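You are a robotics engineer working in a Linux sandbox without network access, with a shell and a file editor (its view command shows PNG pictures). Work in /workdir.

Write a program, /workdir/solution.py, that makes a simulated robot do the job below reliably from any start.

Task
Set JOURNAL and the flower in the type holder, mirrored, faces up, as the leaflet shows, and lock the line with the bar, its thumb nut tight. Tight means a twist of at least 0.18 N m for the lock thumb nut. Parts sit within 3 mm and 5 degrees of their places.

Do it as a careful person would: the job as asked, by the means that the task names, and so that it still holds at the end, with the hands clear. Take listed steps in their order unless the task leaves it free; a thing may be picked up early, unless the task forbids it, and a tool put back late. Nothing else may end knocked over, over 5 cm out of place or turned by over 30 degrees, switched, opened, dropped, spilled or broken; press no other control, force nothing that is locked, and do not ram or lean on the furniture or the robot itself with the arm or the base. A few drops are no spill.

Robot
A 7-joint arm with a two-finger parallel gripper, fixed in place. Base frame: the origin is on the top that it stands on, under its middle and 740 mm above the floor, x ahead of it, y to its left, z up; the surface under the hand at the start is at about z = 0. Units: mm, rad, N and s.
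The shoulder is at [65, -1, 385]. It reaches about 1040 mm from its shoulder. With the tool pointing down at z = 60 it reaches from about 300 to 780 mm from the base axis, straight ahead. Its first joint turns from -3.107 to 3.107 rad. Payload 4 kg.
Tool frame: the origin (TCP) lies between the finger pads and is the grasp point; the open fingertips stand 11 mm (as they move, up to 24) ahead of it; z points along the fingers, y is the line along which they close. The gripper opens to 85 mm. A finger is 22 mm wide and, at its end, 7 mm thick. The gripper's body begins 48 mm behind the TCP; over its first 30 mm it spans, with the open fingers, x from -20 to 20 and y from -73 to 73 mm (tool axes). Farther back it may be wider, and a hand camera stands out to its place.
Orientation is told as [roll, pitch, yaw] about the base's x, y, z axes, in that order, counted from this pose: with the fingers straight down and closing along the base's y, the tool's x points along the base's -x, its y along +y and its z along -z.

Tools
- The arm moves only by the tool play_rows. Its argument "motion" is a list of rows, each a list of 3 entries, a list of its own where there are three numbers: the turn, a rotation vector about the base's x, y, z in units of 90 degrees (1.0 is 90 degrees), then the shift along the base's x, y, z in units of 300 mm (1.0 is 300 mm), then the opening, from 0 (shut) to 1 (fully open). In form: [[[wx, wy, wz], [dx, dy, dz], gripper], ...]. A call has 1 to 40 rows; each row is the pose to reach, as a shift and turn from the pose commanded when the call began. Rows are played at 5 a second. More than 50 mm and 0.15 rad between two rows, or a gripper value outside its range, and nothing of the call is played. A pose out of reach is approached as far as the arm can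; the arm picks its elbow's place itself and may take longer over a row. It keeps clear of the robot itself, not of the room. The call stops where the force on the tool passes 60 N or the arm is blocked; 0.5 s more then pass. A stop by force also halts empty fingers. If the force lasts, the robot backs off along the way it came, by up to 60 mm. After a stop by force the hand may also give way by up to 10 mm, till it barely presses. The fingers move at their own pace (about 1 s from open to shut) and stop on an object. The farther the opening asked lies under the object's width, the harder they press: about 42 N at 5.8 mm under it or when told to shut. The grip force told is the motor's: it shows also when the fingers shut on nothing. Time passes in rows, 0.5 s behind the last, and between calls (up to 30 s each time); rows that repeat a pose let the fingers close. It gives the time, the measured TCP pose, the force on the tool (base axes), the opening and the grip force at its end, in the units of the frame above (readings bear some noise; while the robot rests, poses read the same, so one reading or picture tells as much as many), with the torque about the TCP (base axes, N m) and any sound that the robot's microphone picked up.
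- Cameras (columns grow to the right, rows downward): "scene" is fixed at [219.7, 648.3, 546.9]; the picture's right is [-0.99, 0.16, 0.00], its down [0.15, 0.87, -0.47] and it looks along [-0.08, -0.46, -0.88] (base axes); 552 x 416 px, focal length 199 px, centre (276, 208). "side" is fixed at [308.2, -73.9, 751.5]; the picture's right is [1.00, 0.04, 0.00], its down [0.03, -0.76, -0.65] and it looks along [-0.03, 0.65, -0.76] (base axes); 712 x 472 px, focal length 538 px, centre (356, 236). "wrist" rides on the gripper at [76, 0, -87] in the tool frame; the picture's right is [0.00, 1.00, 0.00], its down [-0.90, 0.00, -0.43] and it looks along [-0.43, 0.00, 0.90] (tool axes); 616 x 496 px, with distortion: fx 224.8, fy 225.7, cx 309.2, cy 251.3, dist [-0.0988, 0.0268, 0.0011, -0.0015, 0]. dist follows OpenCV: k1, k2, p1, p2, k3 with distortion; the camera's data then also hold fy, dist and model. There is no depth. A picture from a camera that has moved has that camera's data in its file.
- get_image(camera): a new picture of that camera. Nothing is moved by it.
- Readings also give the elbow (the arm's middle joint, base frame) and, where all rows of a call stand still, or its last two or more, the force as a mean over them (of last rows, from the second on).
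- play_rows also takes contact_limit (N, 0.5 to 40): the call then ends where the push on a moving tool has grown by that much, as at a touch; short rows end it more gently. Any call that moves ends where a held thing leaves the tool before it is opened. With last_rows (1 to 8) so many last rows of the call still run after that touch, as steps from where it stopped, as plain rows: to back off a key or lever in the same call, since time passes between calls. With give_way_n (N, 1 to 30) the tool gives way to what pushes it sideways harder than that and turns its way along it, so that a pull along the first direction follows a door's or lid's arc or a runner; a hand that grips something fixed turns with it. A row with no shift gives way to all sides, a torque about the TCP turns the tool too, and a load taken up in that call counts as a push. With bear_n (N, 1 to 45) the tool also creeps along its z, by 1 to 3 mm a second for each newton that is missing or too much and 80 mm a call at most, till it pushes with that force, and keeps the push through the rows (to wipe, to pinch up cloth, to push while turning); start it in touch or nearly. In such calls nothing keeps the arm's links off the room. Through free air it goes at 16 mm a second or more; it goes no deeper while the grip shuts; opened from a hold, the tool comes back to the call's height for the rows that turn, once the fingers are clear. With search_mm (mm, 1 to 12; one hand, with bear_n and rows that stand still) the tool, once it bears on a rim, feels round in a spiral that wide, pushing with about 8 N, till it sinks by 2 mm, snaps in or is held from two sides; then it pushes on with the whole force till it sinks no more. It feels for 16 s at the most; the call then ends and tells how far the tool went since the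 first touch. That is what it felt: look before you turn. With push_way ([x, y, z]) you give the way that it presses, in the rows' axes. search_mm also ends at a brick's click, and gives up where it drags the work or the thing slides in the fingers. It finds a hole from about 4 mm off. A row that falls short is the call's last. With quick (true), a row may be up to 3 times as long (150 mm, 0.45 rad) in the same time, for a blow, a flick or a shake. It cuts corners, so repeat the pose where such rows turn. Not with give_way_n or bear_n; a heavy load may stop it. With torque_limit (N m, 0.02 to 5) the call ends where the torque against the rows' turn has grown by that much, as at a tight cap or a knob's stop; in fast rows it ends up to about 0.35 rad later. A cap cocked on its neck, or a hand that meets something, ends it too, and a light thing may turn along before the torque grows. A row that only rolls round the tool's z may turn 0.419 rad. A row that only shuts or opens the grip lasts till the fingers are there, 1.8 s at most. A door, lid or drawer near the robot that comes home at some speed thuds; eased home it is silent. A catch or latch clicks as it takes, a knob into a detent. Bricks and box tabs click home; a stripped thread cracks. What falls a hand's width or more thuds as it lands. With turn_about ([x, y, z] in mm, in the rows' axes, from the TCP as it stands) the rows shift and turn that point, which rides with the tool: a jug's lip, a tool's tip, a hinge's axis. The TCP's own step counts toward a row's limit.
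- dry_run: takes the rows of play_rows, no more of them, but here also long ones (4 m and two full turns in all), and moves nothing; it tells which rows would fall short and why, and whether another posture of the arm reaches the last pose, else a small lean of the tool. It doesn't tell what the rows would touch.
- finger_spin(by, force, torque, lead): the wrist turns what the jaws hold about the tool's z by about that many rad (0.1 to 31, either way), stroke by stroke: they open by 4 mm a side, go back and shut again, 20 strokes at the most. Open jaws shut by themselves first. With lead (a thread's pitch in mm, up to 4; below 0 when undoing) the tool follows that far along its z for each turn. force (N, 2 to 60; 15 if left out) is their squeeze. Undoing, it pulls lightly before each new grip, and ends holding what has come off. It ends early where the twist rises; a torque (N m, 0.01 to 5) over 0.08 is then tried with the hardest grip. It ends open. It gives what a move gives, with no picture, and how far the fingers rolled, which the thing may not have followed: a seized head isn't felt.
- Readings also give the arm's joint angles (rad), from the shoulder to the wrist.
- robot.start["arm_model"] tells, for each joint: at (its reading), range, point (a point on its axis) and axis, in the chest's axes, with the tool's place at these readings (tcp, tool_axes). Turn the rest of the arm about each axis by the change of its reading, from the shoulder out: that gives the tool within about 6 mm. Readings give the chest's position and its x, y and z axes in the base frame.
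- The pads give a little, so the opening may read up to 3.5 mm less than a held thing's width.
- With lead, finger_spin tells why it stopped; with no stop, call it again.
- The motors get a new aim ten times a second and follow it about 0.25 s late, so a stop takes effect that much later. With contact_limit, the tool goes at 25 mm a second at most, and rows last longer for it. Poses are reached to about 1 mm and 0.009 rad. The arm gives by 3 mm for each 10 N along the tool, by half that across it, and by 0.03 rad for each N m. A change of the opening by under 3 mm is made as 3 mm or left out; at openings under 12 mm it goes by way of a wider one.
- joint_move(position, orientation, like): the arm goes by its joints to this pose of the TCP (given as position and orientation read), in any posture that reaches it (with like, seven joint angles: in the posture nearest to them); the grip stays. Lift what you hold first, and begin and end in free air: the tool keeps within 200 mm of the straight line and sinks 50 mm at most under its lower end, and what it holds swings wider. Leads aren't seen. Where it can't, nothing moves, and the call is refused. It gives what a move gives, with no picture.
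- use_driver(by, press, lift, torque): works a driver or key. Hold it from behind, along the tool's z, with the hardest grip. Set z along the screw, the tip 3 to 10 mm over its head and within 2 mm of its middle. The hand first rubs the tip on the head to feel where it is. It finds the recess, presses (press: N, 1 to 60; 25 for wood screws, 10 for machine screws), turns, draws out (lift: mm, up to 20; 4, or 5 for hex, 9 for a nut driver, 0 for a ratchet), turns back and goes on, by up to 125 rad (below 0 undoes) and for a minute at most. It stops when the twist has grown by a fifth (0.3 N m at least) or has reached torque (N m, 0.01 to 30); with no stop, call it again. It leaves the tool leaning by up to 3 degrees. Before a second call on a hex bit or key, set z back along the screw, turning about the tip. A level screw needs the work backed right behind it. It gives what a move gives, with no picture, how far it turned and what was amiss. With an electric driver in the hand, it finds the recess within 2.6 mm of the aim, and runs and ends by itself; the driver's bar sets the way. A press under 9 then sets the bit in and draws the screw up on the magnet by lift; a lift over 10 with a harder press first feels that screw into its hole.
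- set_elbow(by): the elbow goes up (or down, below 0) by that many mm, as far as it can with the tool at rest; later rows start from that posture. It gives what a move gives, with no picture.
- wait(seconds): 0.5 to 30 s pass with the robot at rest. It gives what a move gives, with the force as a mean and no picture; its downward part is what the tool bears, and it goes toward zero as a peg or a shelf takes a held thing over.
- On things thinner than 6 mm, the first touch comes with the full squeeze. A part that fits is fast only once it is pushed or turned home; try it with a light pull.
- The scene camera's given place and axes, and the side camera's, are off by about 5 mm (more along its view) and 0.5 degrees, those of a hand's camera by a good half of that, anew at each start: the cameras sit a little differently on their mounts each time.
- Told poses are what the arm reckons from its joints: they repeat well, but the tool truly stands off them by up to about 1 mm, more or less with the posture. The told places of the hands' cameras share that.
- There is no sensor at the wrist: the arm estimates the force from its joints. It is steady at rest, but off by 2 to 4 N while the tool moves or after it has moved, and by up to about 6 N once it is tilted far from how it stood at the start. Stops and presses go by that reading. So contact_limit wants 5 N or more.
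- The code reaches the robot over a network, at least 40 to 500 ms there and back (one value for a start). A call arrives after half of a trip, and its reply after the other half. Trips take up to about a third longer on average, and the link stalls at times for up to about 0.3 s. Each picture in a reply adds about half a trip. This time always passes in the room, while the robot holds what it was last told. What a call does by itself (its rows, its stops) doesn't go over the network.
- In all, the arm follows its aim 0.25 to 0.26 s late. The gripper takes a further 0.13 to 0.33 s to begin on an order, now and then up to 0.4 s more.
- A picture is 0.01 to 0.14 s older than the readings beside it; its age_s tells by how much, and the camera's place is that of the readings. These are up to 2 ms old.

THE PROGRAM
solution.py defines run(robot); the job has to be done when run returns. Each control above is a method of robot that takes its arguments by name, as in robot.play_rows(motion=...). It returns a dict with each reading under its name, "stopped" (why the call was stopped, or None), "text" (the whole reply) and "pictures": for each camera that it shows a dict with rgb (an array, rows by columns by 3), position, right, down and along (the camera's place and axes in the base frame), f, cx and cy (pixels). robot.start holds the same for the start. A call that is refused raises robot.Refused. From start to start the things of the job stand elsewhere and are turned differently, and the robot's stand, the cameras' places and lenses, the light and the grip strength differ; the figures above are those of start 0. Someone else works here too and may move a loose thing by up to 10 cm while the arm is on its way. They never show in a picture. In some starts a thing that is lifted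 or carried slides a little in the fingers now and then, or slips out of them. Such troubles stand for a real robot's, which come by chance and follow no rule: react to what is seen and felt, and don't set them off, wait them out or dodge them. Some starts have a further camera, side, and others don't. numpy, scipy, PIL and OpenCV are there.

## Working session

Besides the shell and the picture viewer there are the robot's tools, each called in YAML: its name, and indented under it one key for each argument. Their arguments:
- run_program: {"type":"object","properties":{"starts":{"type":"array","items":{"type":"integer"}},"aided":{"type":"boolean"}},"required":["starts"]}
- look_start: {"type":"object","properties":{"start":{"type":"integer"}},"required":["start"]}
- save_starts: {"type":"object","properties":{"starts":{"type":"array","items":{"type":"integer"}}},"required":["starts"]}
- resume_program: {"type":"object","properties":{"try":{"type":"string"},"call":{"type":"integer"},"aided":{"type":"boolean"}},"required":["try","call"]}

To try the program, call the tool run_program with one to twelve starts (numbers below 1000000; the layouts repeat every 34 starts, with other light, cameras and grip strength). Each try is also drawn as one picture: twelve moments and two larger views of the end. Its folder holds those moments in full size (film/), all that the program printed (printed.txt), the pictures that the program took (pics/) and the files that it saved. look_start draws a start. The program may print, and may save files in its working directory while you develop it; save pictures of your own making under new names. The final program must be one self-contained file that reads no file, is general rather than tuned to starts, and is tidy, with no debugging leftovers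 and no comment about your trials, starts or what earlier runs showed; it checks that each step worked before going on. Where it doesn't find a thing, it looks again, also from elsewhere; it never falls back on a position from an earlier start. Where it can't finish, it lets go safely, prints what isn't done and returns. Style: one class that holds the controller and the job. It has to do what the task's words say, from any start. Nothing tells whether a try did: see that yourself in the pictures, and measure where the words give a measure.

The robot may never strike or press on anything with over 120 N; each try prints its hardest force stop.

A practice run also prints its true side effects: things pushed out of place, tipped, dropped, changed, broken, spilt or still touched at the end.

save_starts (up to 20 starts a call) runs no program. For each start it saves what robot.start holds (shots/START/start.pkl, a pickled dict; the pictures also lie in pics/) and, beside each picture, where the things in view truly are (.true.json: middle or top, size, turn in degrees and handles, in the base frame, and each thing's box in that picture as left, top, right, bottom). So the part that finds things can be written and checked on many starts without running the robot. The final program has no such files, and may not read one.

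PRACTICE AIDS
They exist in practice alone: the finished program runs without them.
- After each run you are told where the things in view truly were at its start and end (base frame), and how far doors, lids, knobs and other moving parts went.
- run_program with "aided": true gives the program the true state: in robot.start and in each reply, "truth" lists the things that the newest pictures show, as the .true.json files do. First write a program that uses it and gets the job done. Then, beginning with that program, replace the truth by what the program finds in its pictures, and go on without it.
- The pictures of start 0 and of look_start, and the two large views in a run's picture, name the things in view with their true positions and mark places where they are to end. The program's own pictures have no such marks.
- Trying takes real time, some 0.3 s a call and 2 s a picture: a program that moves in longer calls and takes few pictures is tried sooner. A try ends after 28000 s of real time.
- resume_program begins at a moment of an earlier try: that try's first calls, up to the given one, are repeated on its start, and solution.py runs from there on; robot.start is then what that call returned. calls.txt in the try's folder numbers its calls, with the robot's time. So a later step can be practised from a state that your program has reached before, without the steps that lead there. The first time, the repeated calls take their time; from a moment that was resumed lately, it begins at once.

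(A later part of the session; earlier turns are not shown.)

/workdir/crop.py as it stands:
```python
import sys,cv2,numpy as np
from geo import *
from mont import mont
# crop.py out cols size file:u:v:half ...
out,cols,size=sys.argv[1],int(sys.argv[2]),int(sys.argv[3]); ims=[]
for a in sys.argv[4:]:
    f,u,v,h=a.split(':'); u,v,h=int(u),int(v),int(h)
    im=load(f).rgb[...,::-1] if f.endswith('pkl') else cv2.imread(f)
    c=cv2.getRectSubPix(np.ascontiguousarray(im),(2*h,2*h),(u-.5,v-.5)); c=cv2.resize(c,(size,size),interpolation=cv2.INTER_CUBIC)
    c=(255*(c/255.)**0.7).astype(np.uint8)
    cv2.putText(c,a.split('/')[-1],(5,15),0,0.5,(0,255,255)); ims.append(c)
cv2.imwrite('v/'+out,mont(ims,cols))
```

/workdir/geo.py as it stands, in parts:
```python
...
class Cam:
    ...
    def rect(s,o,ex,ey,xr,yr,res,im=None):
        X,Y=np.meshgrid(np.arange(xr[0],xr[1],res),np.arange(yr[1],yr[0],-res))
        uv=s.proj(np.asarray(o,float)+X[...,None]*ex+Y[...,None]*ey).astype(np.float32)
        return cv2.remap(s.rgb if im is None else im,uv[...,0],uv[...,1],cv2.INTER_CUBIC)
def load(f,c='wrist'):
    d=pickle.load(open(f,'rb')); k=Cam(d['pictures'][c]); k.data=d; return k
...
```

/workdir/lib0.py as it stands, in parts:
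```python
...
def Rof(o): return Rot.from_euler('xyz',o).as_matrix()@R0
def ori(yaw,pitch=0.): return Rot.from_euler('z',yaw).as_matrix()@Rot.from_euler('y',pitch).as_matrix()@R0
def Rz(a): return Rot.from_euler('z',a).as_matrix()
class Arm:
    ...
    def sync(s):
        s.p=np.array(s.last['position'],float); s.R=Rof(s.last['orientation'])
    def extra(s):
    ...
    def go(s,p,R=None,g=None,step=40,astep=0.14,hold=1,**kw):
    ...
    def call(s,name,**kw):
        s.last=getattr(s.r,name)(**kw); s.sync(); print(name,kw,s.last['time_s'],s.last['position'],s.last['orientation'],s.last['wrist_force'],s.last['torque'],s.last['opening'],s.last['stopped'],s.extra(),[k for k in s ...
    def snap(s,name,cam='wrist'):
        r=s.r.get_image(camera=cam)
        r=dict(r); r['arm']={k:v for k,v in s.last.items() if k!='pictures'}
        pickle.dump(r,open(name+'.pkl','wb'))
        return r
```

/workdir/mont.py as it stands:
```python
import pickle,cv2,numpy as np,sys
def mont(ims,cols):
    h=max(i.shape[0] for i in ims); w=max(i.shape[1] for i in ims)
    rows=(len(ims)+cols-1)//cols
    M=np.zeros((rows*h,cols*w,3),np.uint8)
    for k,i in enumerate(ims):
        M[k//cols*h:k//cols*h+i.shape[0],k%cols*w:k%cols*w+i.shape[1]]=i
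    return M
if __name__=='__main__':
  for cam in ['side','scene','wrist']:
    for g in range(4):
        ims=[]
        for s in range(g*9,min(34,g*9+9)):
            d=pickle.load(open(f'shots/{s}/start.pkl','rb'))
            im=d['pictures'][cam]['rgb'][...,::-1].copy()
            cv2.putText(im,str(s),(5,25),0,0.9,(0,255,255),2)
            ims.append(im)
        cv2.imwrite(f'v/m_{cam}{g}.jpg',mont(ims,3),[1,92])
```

```bash
cd /workdir; R=runs/005_start1; sed 's/; the commanded pose.*//' $R/printed.txt | cut -c1-190 | head -64; python3 crop.py a.jpg 4 480 $R/{j_hover,j_down,j_up,j_over,j_in,o_hover,o_up,o_over,o_in,o_set,l_in}.pkl:309:275:80 $R/line.pkl:309:150:120
```

```text
3.1 go [470. 150. 300.] err [-0.1 -0.2  0.3] [-4  0  1] [0.9, -0.1, -0.6] 85.3 0.1  
6.5 go [470. 150. 300.] err [ 0.2  0.2 -0.1] [ 2 -2 -1] [-0.7, -0.1, -0.8] 0.0 24.6  
9.0 go [470. 120.  40.] err [-0.2  0.   0.4] [2 0 0] [1.5, -0.9, 0.1] 0.0 24.5  
12.1 go [470. 120.  15.] err [0.1 0.  8.9] [ 2 -2  2] [1.0, -0.7, 0.3] 0.0 24.4 stopped in row 11: the force on the tool changed by as much as was asked
wait {'seconds': 0.5} 13.4 [469.9, 119.9, 23.9] [-0.002, 0.002, -3.14] [0.8, -0.8, 0.1] [0.08, 0.05, 0.31] 0.0 None ['mean force: [0.95, -0.67, 0.23]'] ['mean force']
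14.8 go [470. 120. 100.] err [0.  0.2 0. ] [0 0 0] [-2.2, 0.6, -2.0] 0.0 24.3  
16.6 go [542.4 206.4 100. ] err [0.3 0.5 0. ] [ 0  0 -2] [-0.7, -1.4, -0.4] 0.0 24.6  
17.9 go [542.4 206.4  85. ] err [-0.4  0.4 -0.3] [ 0  2 -2] [-0.3, -0.9, 0.5] 0.0 24.1  
21.8 go [542.4 206.4  65. ] err [ 0.2 -0.1  9.1] [0 2 0] [0.5, -1.7, 0.9] 0.0 24.0 stopped in row 15: the force on the tool changed by as much as was asked
wait {'seconds': 0.5} 23.1 [542.8, 206.4, 74.1] [-0.002, 0.002, -3.14] [0.7, -1.5, 0.5] [0.31, 0.24, 0.32] 0.0 None ['mean force: [0.76, -1.5, 0.73]'] ['mean force']
24.4 go [542.4 206.4 110. ] err [-0.1 -0.2 -0.2] [0 0 0] [-0.1, -1.4, -0.9] 0.0 23.9  
26.4 go [373.9 206.4 110. ] err [-0.6 -0.4 -0.3] [ 0  0 -2] [-0.3, 1.0, -1.8] 0.0 24.0  
27.6 go [373.9 206.4  98. ] err [-0.4 -0.3 -0.1] [ 0  2 -2] [-0.2, -0.3, -0.8] 0.0 24.8  
32.0 go [373.9 206.4  78. ] err [ 0.1 -0.   5.7] [ 0  2 -2] [0.5, -1.2, -1.1] 0.0 23.7 stopped in row 18: the force on the tool changed by as much as was asked
wait {'seconds': 0.5} 33.3 [374.0, 206.4, 83.7] [-0.002, 0.002, -3.142] [0.3, -1.3, -1.1] [0.23, -0.08, 0.34] 0.0 None ['mean force: [0.44, -1.11, -1.24]'] ['mean force']
35.1 go [373.9 206.4 120. ] err [-0.6 -0.2  0.3] [0 0 2] [0.7, -0.7, -1.5] 34.0 0.0  
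j [ 0.25592801 -0.1477601  -0.95533649]
38.4 go [796.2 205.9 109.2] err [-0.6 -0.3 -0.3] [-3  5 -1] [-0.7, -1.5, -2.2] 34.0 0.0  
39.8 go [796.2 205.9  74.2] err [ 0.  -0.2  0.5] [-1  4 -1] [0.5, -0.8, -0.6] 34.0 0.0  
41.7 go [796.2 205.9  44.2] err [-0.3 -0.  -0.1] [-1  4 -1] [0.1, -0.2, -2.0] 34.0 0.0  
44.1 go [796.2 205.9  44.2] err [-0.2  0.1  0.3] [-1  4 -1] [0.5, -0.3, -1.7] 16.8 29.9  ['mean force: [0.25, -0.47, -1.95]']
46.1 go [796.2 205.9 114.2] err [-0.7 -0.1  0. ] [-3  5 -1] [-0.3, -1.1, -0.7] 16.8 29.7  
49.2 go [522.9 206.4 114.2] err [-0.5  0.1  0. ] [-3  2 -2] [0.2, -1.0, -2.1] 16.8 29.4  
50.4 go [522.9 206.4 108.2] err [-0.1  0.1  0.1] [-1  2 -4] [-0.2, -1.2, -0.9] 16.8 30.2  
53.4 go [522.9 206.4  81.9] err [-0.1 -0.1  0.2] [-3  2 -4] [0.3, 0.0, -2.2] 16.8 29.4  
55.0 go [525.9 206.4  81.9] err [-0.9  0.1  0.2] [-4  5 -3] [-1.8, -0.2, -1.6] 16.8 29.9  
57.0 go [525.9 206.4  81.9] err [ 0.2 -0.   0.2] [-4  5 -3] [0.1, 0.2, -1.1] 26.0 0.0  ['mean force: [-1.14, -0.04, -1.36]']
58.2 go [525.9 206.4 116.9] err [-0.3 -0.1  0.5] [-4  5 -3] [-0.8, -0.5, -1.8] 26.0 0.0  
o [ 0.  0. -1.]
61.3 go [738.5 183.8 107. ] err [ 0.2 -0.   0. ] [ 1  5 -4] [0.3, -0.5, -0.1] 34.0 0.1  
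62.7 go [738.5 183.8  72. ] err [-0.4 -0.2  0.4] [ 1  5 -4] [0.4, -0.4, -0.7] 34.0 0.0  
64.7 go [738.5 183.8  42. ] err [-0.6 -0.  -0.2] [ 1  5 -4] [0.0, -1.9, -0.8] 34.0 0.1  
66.8 go [738.5 183.8  42. ] err [-0.5 -0.   0.3] [ 1  5 -4] [-0.2, -1.8, -0.6] 16.8 29.4  ['mean force: [-0.09, -1.79, -0.63]']
68.8 go [738.5 183.8 112. ] err [-0.7  0.2 -0.2] [ 1  5 -4] [-0.5, -1.9, -1.5] 16.8 30.0  
71.6 go [516.  206.4 112. ] err [-0.6 -0.4  0.2] [ 2 -2  2] [-1.5, -1.7, -1.4] 16.8 30.0  
72.8 go [516.  206.4 106. ] err [-0.5 -0.4  0.1] [ 2 -2  0] [-1.4, -1.7, -0.7] 16.8 29.7  
75.8 go [516.  206.4  79.7] err [-0.3 -0.3 -0.1] [0 0 2] [-0.7, -2.7, -0.4] 16.8 29.9  
77.4 go [519.  206.4  79.7] err [-1.7 -0.  -0.3] [0 4 2] [-3.4, -2.4, -0.2] 16.8 29.7  
79.4 go [519.  206.4  79.7] err [-0.6 -0.2 -0.4] [0 4 2] [-1.1, -3.3, 0.1] 26.0 0.1  ['mean force: [-1.78, -2.89, -0.13]']
80.6 go [519.  206.4 114.7] err [0.  0.1 1. ] [0 2 2] [1.1, -1.2, -0.9] 26.0 0.0  
u [ 0.  0. -1.]
83.2 go [674.6 165.3 107. ] err [-0.2 -0.3 -0.5] [-1  6  2] [0.1, -0.8, -1.4] 34.0 0.0  
84.4 go [674.6 165.3  72. ] err [-0.5 -0.5 -0.8] [-1  6  2] [0.3, -0.9, -3.1] 34.0 0.0  
86.4 go [674.6 165.3  42. ] err [-0.3 -0.4  0.1] [-1  6  2] [0.6, -0.6, -1.2] 34.0 0.0  
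88.5 go [674.6 165.3  42. ] err [-0.2 -0.3  0.5] [-1  6  4] [0.4, -0.6, -1.5] 16.8 29.6  ['mean force: [0.47, -0.69, -1.33]']
90.5 go [674.6 165.3 112. ] err [-0.2  0.   0. ] [-1  6  4] [0.4, -1.7, -1.8] 16.8 30.6  
93.0 go [500.  206.4 112. ] err [-0.6  0.2 -0.1] [-5  4  2] [-2.4, -1.1, -1.1] 16.8 30.3  
94.3 go [500.  206.4 106. ] err [0.  0.3 0. ] [-5  2  2] [-1.6, -0.6, -0.6] 16.8 29.9  
97.2 go [500.  206.4  79.7] err [-0.2  0.1  7.3] [-5  2  2] [-1.3, -0.6, 0.5] 16.8 29.3 stopped in row 8: the force on the tool changed by as much as was asked
99.2 go [503.  206.4  79.7] err [-1.7  0.4  7.2] [0 0 0] [-1.2, -0.8, 0.6] 16.8 29.9 stopped in row 6: the force on the tool changed by as much as was asked
101.1 go [501.3 206.8  86.9] err [-1.  0. -1.] [-2  0  0] [-0.3, -0.6, -1.1] 26.0 0.1  ['mean force: [-0.48, -0.67, -0.22]']
102.4 go [501.3 206.8 121.9] err [-1.3  0.1 -0.5] [ 0 -2  0] [0.1, -1.5, -1.8] 26.0 0.1  
r [ 0.12941722 -0.07471907 -0.98877108]
105.4 go [775.2 162.6 108.4] err [-1. -1. -1.] [-3 -1 -2] [-0.7, -1.0, -2.1] 34.0 0.0  
106.8 go [775.2 162.6  73.4] err [-1.8  0.1 -1.7] [-3 -1  0] [1.2, -0.1, -1.4] 34.0 0.1  
108.7 go [775.2 162.6  43.4] err [-1.2 -0.1 -1.1] [-3 -1  0] [-0.2, -1.2, -1.1] 34.0 0.0  
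110.9 go [775.2 162.6  43.4] err [-1.2 -0.1 -0.9] [-3 -2  0] [-0.4, -1.4, -0.9] 16.8 29.8  ['mean force: [-0.36, -1.25, -0.91]']
112.8 go [775.2 162.6 113.4] err [-1.1  0.2 -0.5] [-3 -2  0] [-1.2, 0.1, -1.8] 16.8 30.1  
116.1 go [481.9 206.4 113.4] err [-1.3 -0.1 -0.3] [-2  3 -2] [0.2, -1.0, -1.4] 16.8 29.8  
117.3 go [481.9 206.4 107.4] err [-1.5 -0.4 -1.4] [-3 -4 -2] [0.1, 0.0, -1.5] 16.8 29.8  
120.5 go [481.9 206.4  81.1] err [-0.6  0.1  2.8] [-2 -9 -4] [0.2, -0.7, -0.2] 16.8 29.4 stopped in row 8: the force on the tool changed by as much as was asked
122.7 go [484.9 206.4  81.1] err [-1.3 -0.1  2.7] [0 0 0] [-0.5, -1.0, 0.3] 16.8 29.3 stopped in row 6: the force on the tool changed by as much as was asked
124.6 go [483.6 206.3  83.8] err [0.  0.1 0. ] [0 0 0] [0.1, -0.7, 0.1] 26.0 0.0  ['mean force: [0.04, -0.83, -0.13]']
125.9 go [483.6 206.3 118.8] err [0.1 0.3 0.3] [0 0 0] [-0.8, -1.0, -0.7] 26.0 0.1  
```

View /workdir/v/a.jpg

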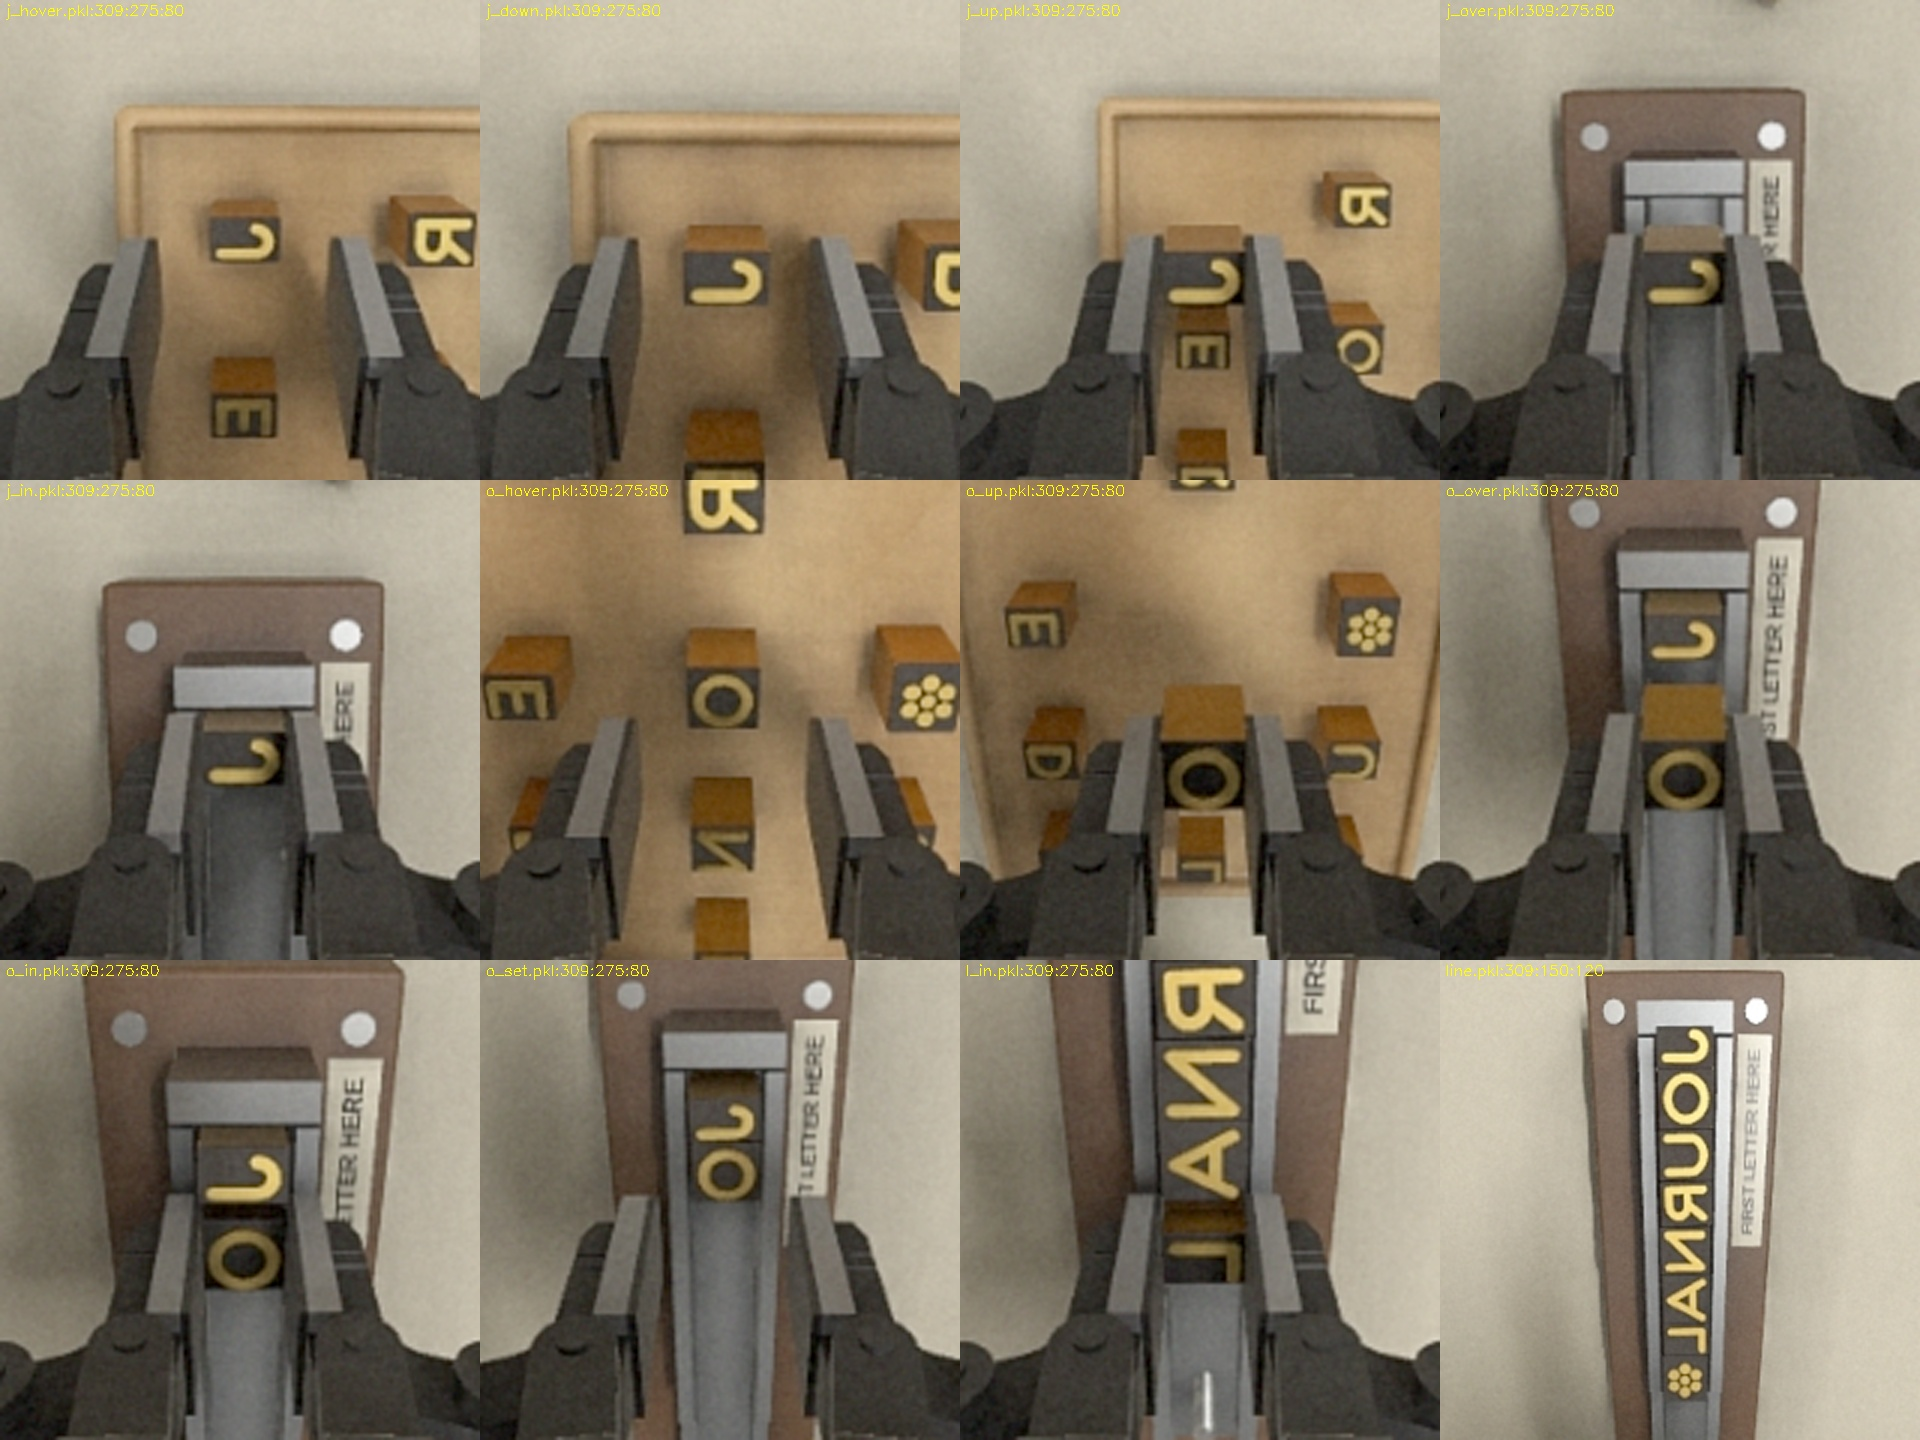

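```bash
cd /workdir
cat > t2.py <<'E'
from geo import *
from lib0 import Rof,ori
from mont import mont
import re
def cor(k):
    k.c=k.c+k.R@[.18,-.25,-4.95]; k.R=k.R@Rot.from_rotvec([-.0035,-.0033,.0023]).as_matrix(); return k
if __name__=='__main__':
    Rm=Rot.from_euler('ZXY',[90,-25.5,0],degrees=True).as_matrix()
    L=open('runs/005_start1/printed.txt').read().split('\n'); T={}
    for l in L:
        m=re.match(r'([\d.]+) go \[(.*?)\]',l)
        if m: T[float(m[1])]=np.array(m[2].split(),float)
    for n in 'j_hover j_down j_grip j_up j_over j_in j_set o_hover o_down o_grip o_up o_over o_in o_set u_hover u_down u_up u_over'.split():
        k=load(f'runs/005_start1/{n}.pkl'); d=k.data['arm']; R=k.R@Rm.T; p=k.c-R@[76.1,-.2,-87.1]
        Rc=ori(np.pi-(np.pi/6 if n[2:] in 'hover down grip up'.split() else 0),.3 if n[0]=='j' else 0)
        print(n,'cam-cmd',np.round(p-T[d['time_s']],1),np.round(Rot.from_matrix(R@Rc.T).as_rotvec()*1000,1),'told-cmd',np.round(d['position']-T[d['time_s']],1),np.round(Rot.from_matrix(Rof(d['orientation'])@Rc.T).as_rotvec()*1000,1))
    ex,ey=np.array([1.,0,0]),np.array([0,1.,0]); ims=[]
    for n in ['line','f_set']:
        k=cor(load(f'runs/005_start1/{n}.pkl')); ims.append(k.rect([444.36,206.44,63],ex,ey,(-40,100),(-14,14),1/13)[...,::-1].copy())
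    for im in ims:
        for x in range(-40,100,5): cv2.line(im,((x+40)*13,0),((x+40)*13,14),(0,255,255)); cv2.putText(im,str(x),((x+40)*13-12,28),0,0.4,(0,255,255))
    k=cor(load('runs/003_start1/hold7.pkl')); R=Rz(np.radians(-7)); e2=np.array([0,193,265.]); e2/=np.linalg.norm(e2)
    ims.append(k.rect([459,457,133],R[:,0],R@e2,(68,205),(-150,-100),0.075)[...,::-1])
    cv2.imwrite('v/a.jpg',mont(ims[:2],1)); cv2.imwrite('v/b.jpg',np.vstack([mont(ims[:2],1),ims[2][:,:1820]]))
E
python3 t2.py
```

```text
j_hover cam-cmd [-0.4 -0.2  0.5] [-3.7  5.6 -0.9] told-cmd [ 0.  -0.2  0.5] [-1.   4.  -0.9]
j_down cam-cmd [-0.6 -0.2  0. ] [-3.4  5.5 -0.8] told-cmd [-0.3  0.  -0.1] [-1.   4.  -0.9]
j_grip cam-cmd [-0.6 -0.2  0. ] [-3.3  5.4 -0.8] told-cmd [-0.2  0.1  0.3] [-1.   4.  -0.9]
j_up cam-cmd [-0.9  0.   0.2] [-3.2  5.8 -0.9] told-cmd [-0.7 -0.1  0. ] [-2.6  5.  -1.5]
j_over cam-cmd [-0.4  0.3  0.2] [-4.5  3.4 -4.4] told-cmd [-0.1  0.1  0.1] [-1.   2.  -3.9]
j_in cam-cmd [-1.2 -0.2  0.2] [-5.1  6.4 -3.8] told-cmd [-0.9  0.1  0.2] [-3.8  5.  -2.8]
j_set cam-cmd [-0.5 -0.3  0.3] [-4.8  6.4 -3.6] told-cmd [-0.3 -0.1  0.5] [-3.8  5.  -2.8]
o_hover cam-cmd [-0.9 -0.2  0.4] [-0.7  5.9 -3.8] told-cmd [-0.4 -0.2  0.4] [ 0.8  5.3 -4. ]
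o_down cam-cmd [-1.  -0.2  0.3] [-0.4  6.  -3.6] told-cmd [-0.6  0.  -0.2] [ 0.8  5.3 -4. ]
o_grip cam-cmd [-1.  -0.2  0.4] [-0.6  5.9 -3.6] told-cmd [-0.5  0.   0.3] [ 0.8  5.3 -4. ]
o_up cam-cmd [-1.3 -0.1 -0. ] [-0.2  5.7 -3.8] told-cmd [-0.7  0.2 -0.2] [ 0.8  5.3 -4. ]
o_over cam-cmd [-0.7 -0.4  0.4] [-0.7 -0.8 -0.2] told-cmd [-0.5 -0.4  0.1] [ 2.  -2.  -0.4]
o_in cam-cmd [-2.  -0.1 -0.2] [-1.8  4.9  0.5] told-cmd [-1.7  0.  -0.3] [-0.   4.   1.6]
o_set cam-cmd [-0.5 -0.   0.4] [-1.7  4.6  1.1] told-cmd [0.  0.1 1. ] [-0.   2.   1.6]
u_hover cam-cmd [-0.9 -0.5 -0.1] [-1.9  6.9  1.7] told-cmd [-0.5 -0.5 -0.8] [-1.   6.3  2. ]
u_down cam-cmd [-0.8 -0.4  0.1] [-1.9  6.5  2.1] told-cmd [-0.3 -0.4  0.1] [-1.   6.3  2. ]
u_up cam-cmd [-0.4  0.2  0.1] [-1.8  6.7  2.1] told-cmd [-0.2  0.   0. ] [-1.   6.3  4. ]
u_over cam-cmd [-0.4  0.2 -0.1] [-7.5  3.7  0.8] told-cmd [0.  0.3 0. ] [-5.   2.   1.6]
```

View /workdir/v/b.jpg

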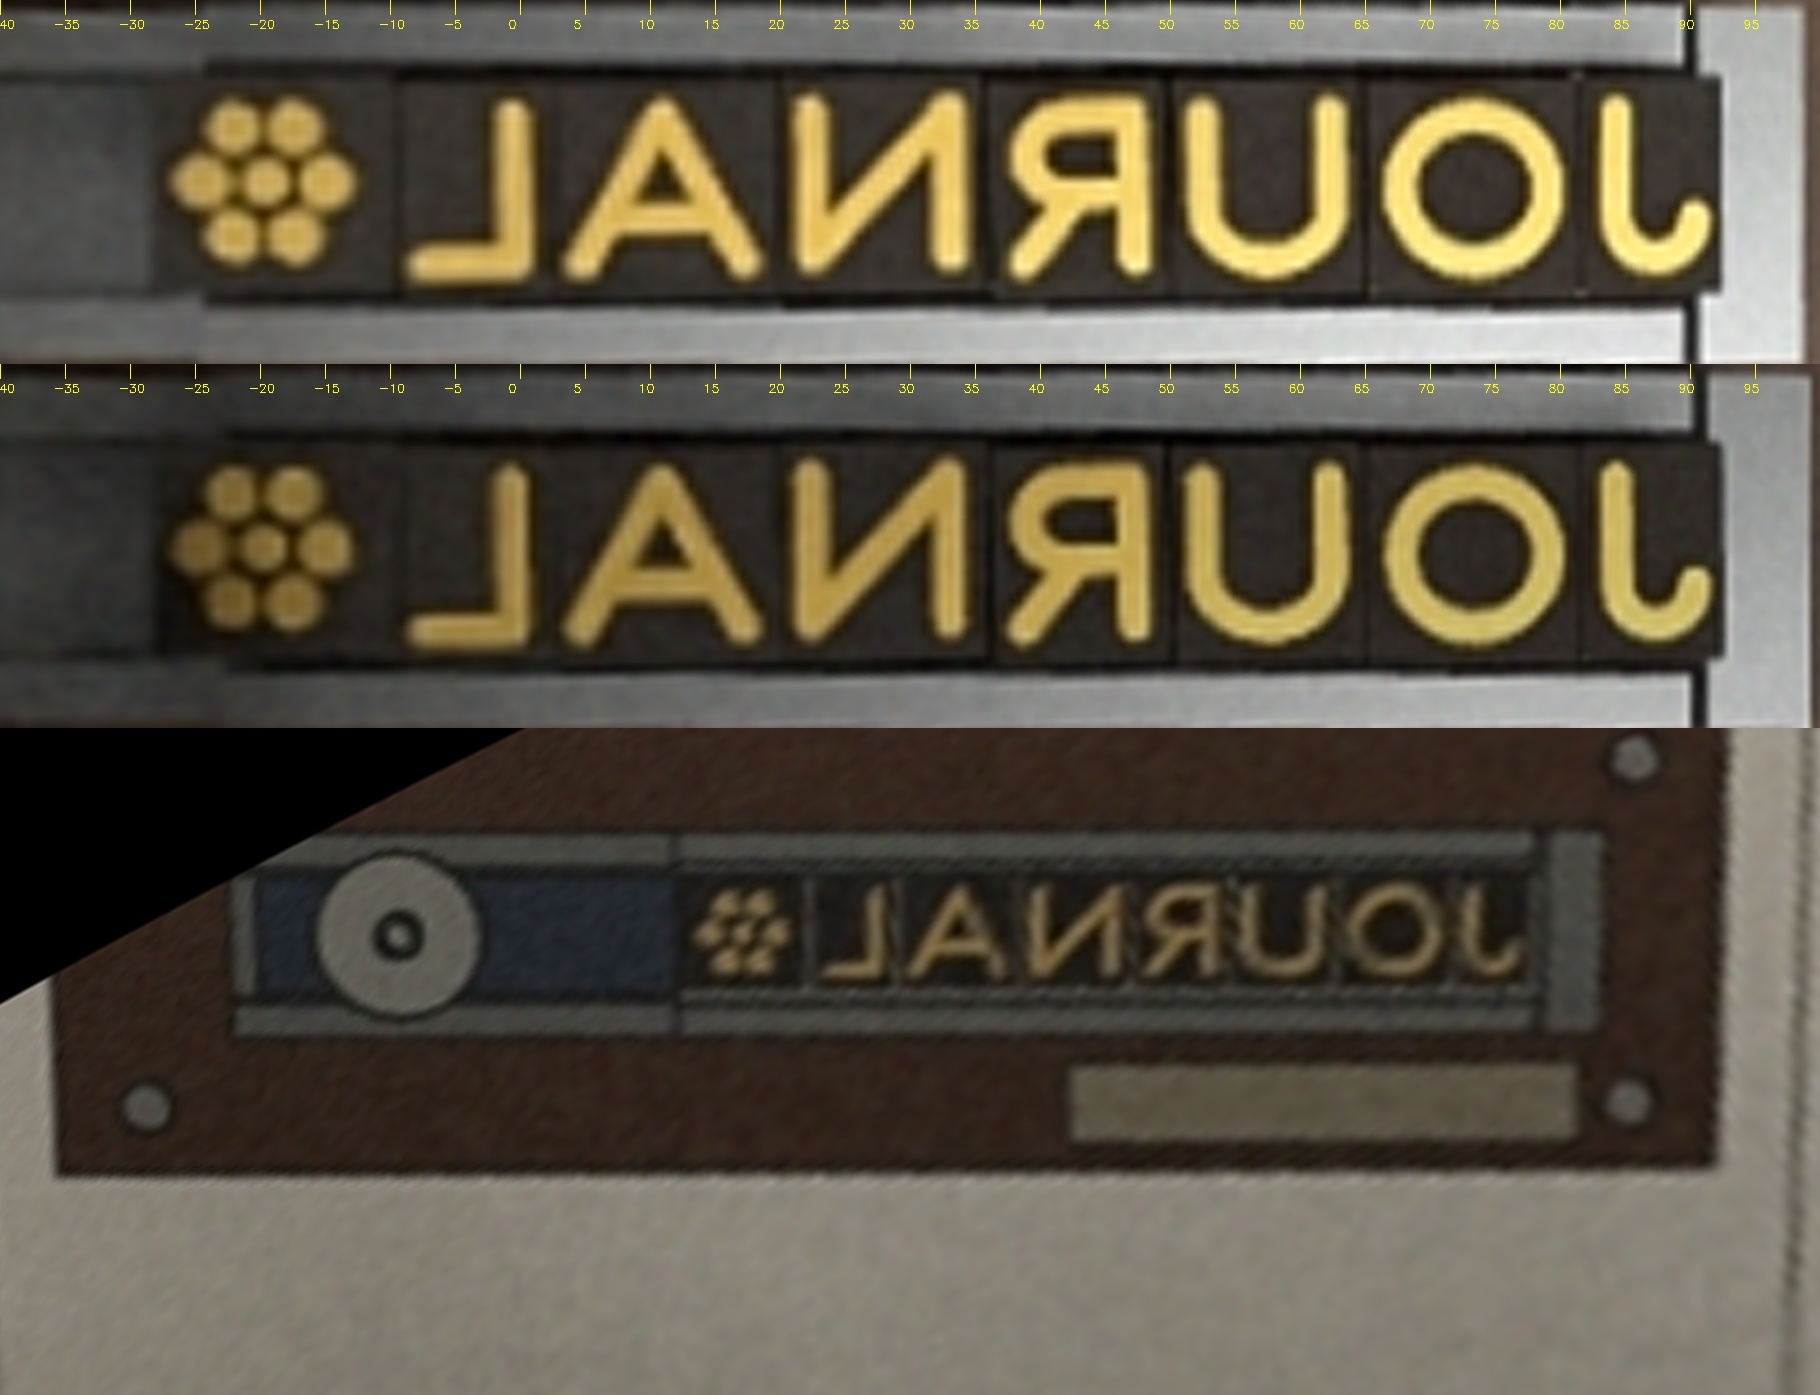

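```bash
cd /workdir; cat > t3.py <<'E'
from t2 import *
ims=[]
def grid(im,r,res):
    im=(255*(im[...,::-1]/255.)**0.6).astype(np.uint8).copy()
    for x in range(r[0],r[1],5): u=int((x-r[0])/res); cv2.line(im,(u,0),(u,14),(0,255,255)); cv2.putText(im,str(x),(u-8,28),0,0.4,(0,255,255))
    return im
for n in ['004_start1/b0','004_start1/b1','003_start1/hold1']:
    k=cor(load(f'runs/{n}.pkl')); R=Rz(np.radians(122)); ims.append(grid(k.rect([263,191,9],R[:,0],R[:,1],(-35,35),(-15,15),1/13),(-35,35),1/13))
ex,ey,ez=np.eye(3)
k=cor(load('runs/003_start1/hold1.pkl')); ims.append(grid(k.rect([345,289,12],ex,ey,(-35,35),(-15,15),1/13),(-35,35),1/13))
for n in ['004_start1/h12','004_start1/h13','004_start1/h8','003_start1/hold5']:
    k=cor(load(f'runs/{n}.pkl')); ims.append(grid(k.rect([444.36,206.44,50],ex,ez,(-105,-35),(-15,15),1/13),(-105,-35),1/13))
cv2.imwrite('v/a.jpg',mont(ims,2))
E
python3 t3.py
cat lib0.py > solution.py; cat >> solution.py <<'E'
def run(robot):
    a=Arm(robot); pi=np.pi
    H=lambda x,y,z: np.array([444.36+x,206.44+y,z])
    a.go([300,191,150],ori(np.radians(-120)),g=0.45)
    R=ori(np.radians(-58)); p=np.array([263,191,24+4.])
    a.go(p+[0,0,100],R); a.go(p+[0,0,35]); a.snap('bar_hover'); a.go(p,step=15); a.snap('bar_down'); a.go(p,g=0,hold=0); a.snap('bar_grip'); a.go(p+[0,0,80]); a.snap('bar_up')
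    R=ori(pi); q=H(-61,0,40+4+24)
    a.go(q+[0,0,40],R); a.go(q+[0,0,26]); a.snap('bar_over'); a.go(q+[0,0,0.5],step=3,contact_limit=8); a.snap('bar_in')
    a.go(a.p,g=0.35,hold=0); a.go(a.p+[0,0,45]); a.snap('bar_set')
    p=np.array([292,285,24+3.])
    a.go(p+[0,0,100],R,g=0.5); a.go(p+[0,0,35]); a.snap('nut_hover'); a.go(p,step=15); a.snap('nut_down'); a.go(p,g=0,hold=0); a.snap('nut_grip'); a.go(p+[0,0,80]); a.snap('nut_up')
    q=H(-71,0,60+3+24)
    a.go(q+[0,0,20]); a.go(q+[0,0,4]); a.snap('nut_over'); a.go(q+[0,0,-8],step=1,contact_limit=6); a.snap('nut_on')
    for i in range(4):
        a.call('finger_spin',by=12.6,force=15,torque=0.3,lead=1.0); a.snap(f'nut_spin{i}')
        print([t for t in a.last['truth']['things'] if 'nut' in t['name']] if isinstance(a.last['truth'],dict) else [t for t in a.last['truth'] if 'nut' in t['name']])
    a.go(a.p+[0,0,45],g=0.5); a.snap('end')
E
```

```text
(no output)
```

View /workdir/v/a.jpg

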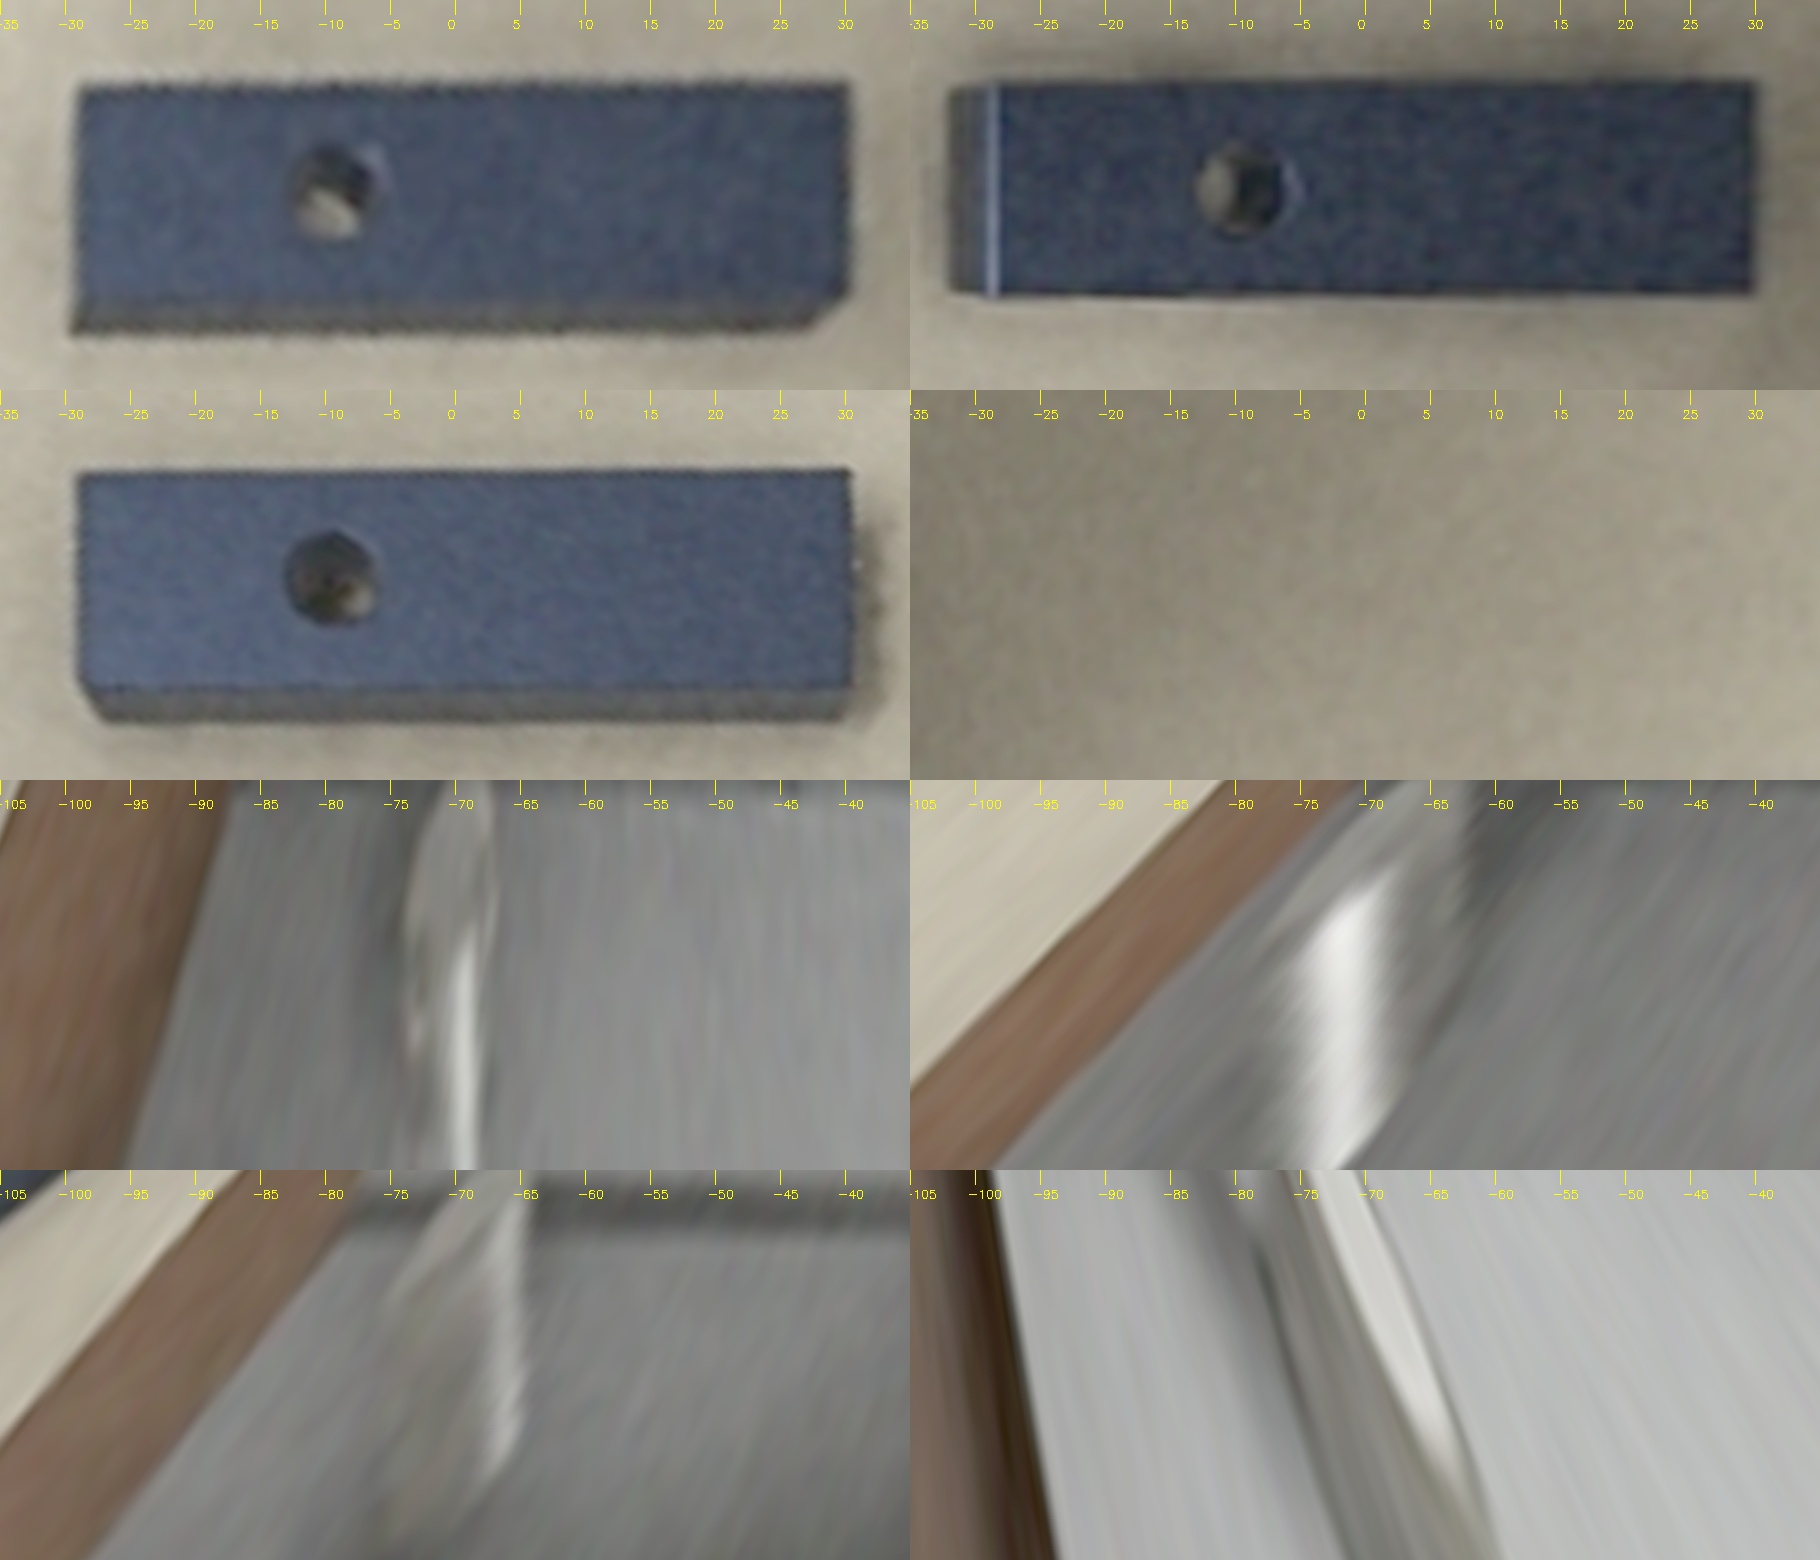

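resume_program:
  try: "runs/005_start1"
  call: 161
  aided: true

```text
start 1: the program ran to its end; ended at 479 s after 42 calls; force stops 0; side effects: none; picture: runs/006_start1/film.png
truly, at the start (base frame, mm): letter j type middle [802.0, 202.0, 17.0], turned -30.0 degrees; letter o type middle [738.0, 184.0, 17.0], turned -30.0 degrees; letter u type middle [674.0, 166.0, 17.0], turned -30.0 degrees; letter r type middle [778.0, 160.0, 17.0], turned -30.0 degrees; letter n type middle [699.0, 207.0, 17.0], turned -30.0 degrees; letter a type middle [683.0, 272.0, 17.0], turned -30.0 degrees; letter l type middle [659.0, 230.0, 17.0], turned -30.0 degrees; flower type middle [714.0, 142.0, 17.0], turned -30.0 degrees; lock bar middle [263.0, 191.0, 5.0], turned 122.0 degrees; lock thumb nut middle [292.0, 285.0, 6.0], turned -11.0 degrees; letter t type middle [635.0, 189.0, 17.0], turned -30.0 degrees; letter d type middle [723.0, 248.0, 17.0], turned -30.0 degrees; type case middle [718.0, 195.0, 6.0], turned -30.0 degrees; leaflet middle [459.0, 457.0, 133.0], turned -7.0 degrees; letter e type middle [763.0, 225.0, 17.0], turned -30.0 degrees
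truly, at the end (base frame, mm): letter j type middle [532.0, 206.0, 52.0], turned 0.0 degrees; letter o type middle [518.0, 206.0, 52.0], turned 1.0 degrees; letter u type middle [503.0, 206.0, 52.0], turned 1.0 degrees; letter r type middle [488.0, 206.0, 52.0], turned 2.0 degrees; letter n type middle [473.0, 206.0, 52.0], turned 1.0 degrees; letter a type middle [456.0, 206.0, 52.0], turned 1.0 degrees; letter l type middle [441.0, 206.0, 52.0], turned 1.0 degrees; flower type middle [426.0, 206.0, 52.0], turned 0.0 degrees; lock bar middle [384.0, 206.0, 44.0], turned 0.0 degrees; lock thumb nut middle [375.0, 206.0, 55.0], turned 138.0 degrees; leaflet middle [459.0, 457.0, 133.0], turned -7.0 degrees; letter t type middle [635.0, 189.0, 17.0], turned -30.0 degrees; type case middle [718.0, 195.0, 6.0], turned -30.0 degrees; letter d type middle [723.0, 248.0, 17.0], turned -30.0 degrees; foil proof board middle [90.0, 436.0, 2.0], turned 6.0 degrees; letter e type middle [763.0, 225.0, 17.0], turned -30.0 degrees
0.7, -1.8, -1.3] 24.4 30.0  
256.5 go [373.4 206.4 107. ] err [ 0.4  0.4 -0.8] [-5 -3  6] [0.2, -1.3, -1.9] 24.4 29.7  
257.8 go [373.4 206.4  91. ] err [ 0.4  0.1 -0.5] [-5 -3  4] [-0.9, -1.0, -1.4] 24.4 30.0  
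260.6 go [373.4 206.4  79. ] err [0.1 0.3 7.8] [-5 -3  6] [-0.3, -1.1, -0.3] 24.4 30.0 stopped in row 8: the force on the tool changed by as much as was asked; the commanded pose now lies on the row's line, as far along as the tool got ["stopped in row 8: the force on the tool changed by as much as was asked; the commanded pose now lies on the row's line, as far along as the tool got"]
finger_spin {'by': 12.6, 'force': 15, 'torque': 0.3, 'lead': 1.0} 311.2 [375.4, 205.8, 84.7] [0.0, 0.009, -0.035] [-1.7, -1.6, -0.5] [0.18, -0.44, 0.12] 37.2 None ['mean force: [-1.54, -1.65, -0.44]', 'fingers rolled: 12.601', 'strokes: 5'] ['mean force', 'fingers rolled', 'strokes']
[{'name': 'lock thumb nut', 'centre': [375.0, 206.0, 60.0], 'size': [25.0, 25.0, 12.0], 'yaw': -16.0, 'tilt': 0, 'foot_top_z': [54.0, 66.0]}]
finger_spin {'by': 12.6, 'force': 15, 'torque': 0.3, 'lead': 1.0} 371.8 [375.3, 205.4, 83.6] [0.01, 0.009, -0.075] [0.1, -2.3, 0.8] [0.29, 0.1, 0.15] 37.2 None ['mean force: [0.11, -2.43, 0.72]', 'fingers rolled: 12.601', 'strokes: 5'] ['mean force', 'fingers rolled', 'strokes']
[{'name': 'lock thumb nut', 'centre': [375.0, 206.0, 57.0], 'size': [25.0, 25.0, 12.0], 'yaw': -18.0, 'tilt': 0, 'foot_top_z': [51.0, 63.0]}]
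finger_spin {'by': 12.6, 'force': 15, 'torque': 0.3, 'lead': 1.0} 433.0 [375.1, 205.6, 82.1] [0.015, 0.012, -0.117] [0.1, -1.9, -0.1] [0.22, -0.02, 0.08] 36.3 None ['mean force: [0.02, -1.93, 0.06]', 'fingers rolled: 12.601', 'strokes: 5'] ['mean force', 'fingers rolled', 'strokes']
[{'name': 'lock thumb nut', 'centre': [375.0, 206.0, 55.0], 'size': [25.0, 25.0, 12.0], 'yaw': -21.0, 'tilt': 0, 'foot_top_z': [49.0, 61.0]}]
finger_spin {'by': 12.6, 'force': 15, 'torque': 0.3, 'lead': 1.0} 476.7 [374.7, 206.0, 81.8] [-0.004, -0.018, 2.595] [0.2, 0.4, -0.5] [0.01, -0.04, 0.26] 36.3 the twist at the wrist rose to the torque asked for ['mean force: [-0.01, 0.39, -0.66]', 'fingers rolled: 3.368', 'strokes: 4', 'stopped: the twist at the wrist rose to the torque asked for'] ['mean force', 'fingers rolled', 'strokes']
[{'name': 'lock thumb nut', 'centre': [375.0, 206.0, 55.0], 'size': [25.0, 25.0, 12.0], 'yaw': 138.0, 'tilt': 0, 'foot_top_z': [49.0, 61.0]}]
478.7 go [374.7 206.  126.8] err [-0.3 -0.2  0.4] [0 0 0] [0.7, -1.5, -1.7] 42.4 0.1
```

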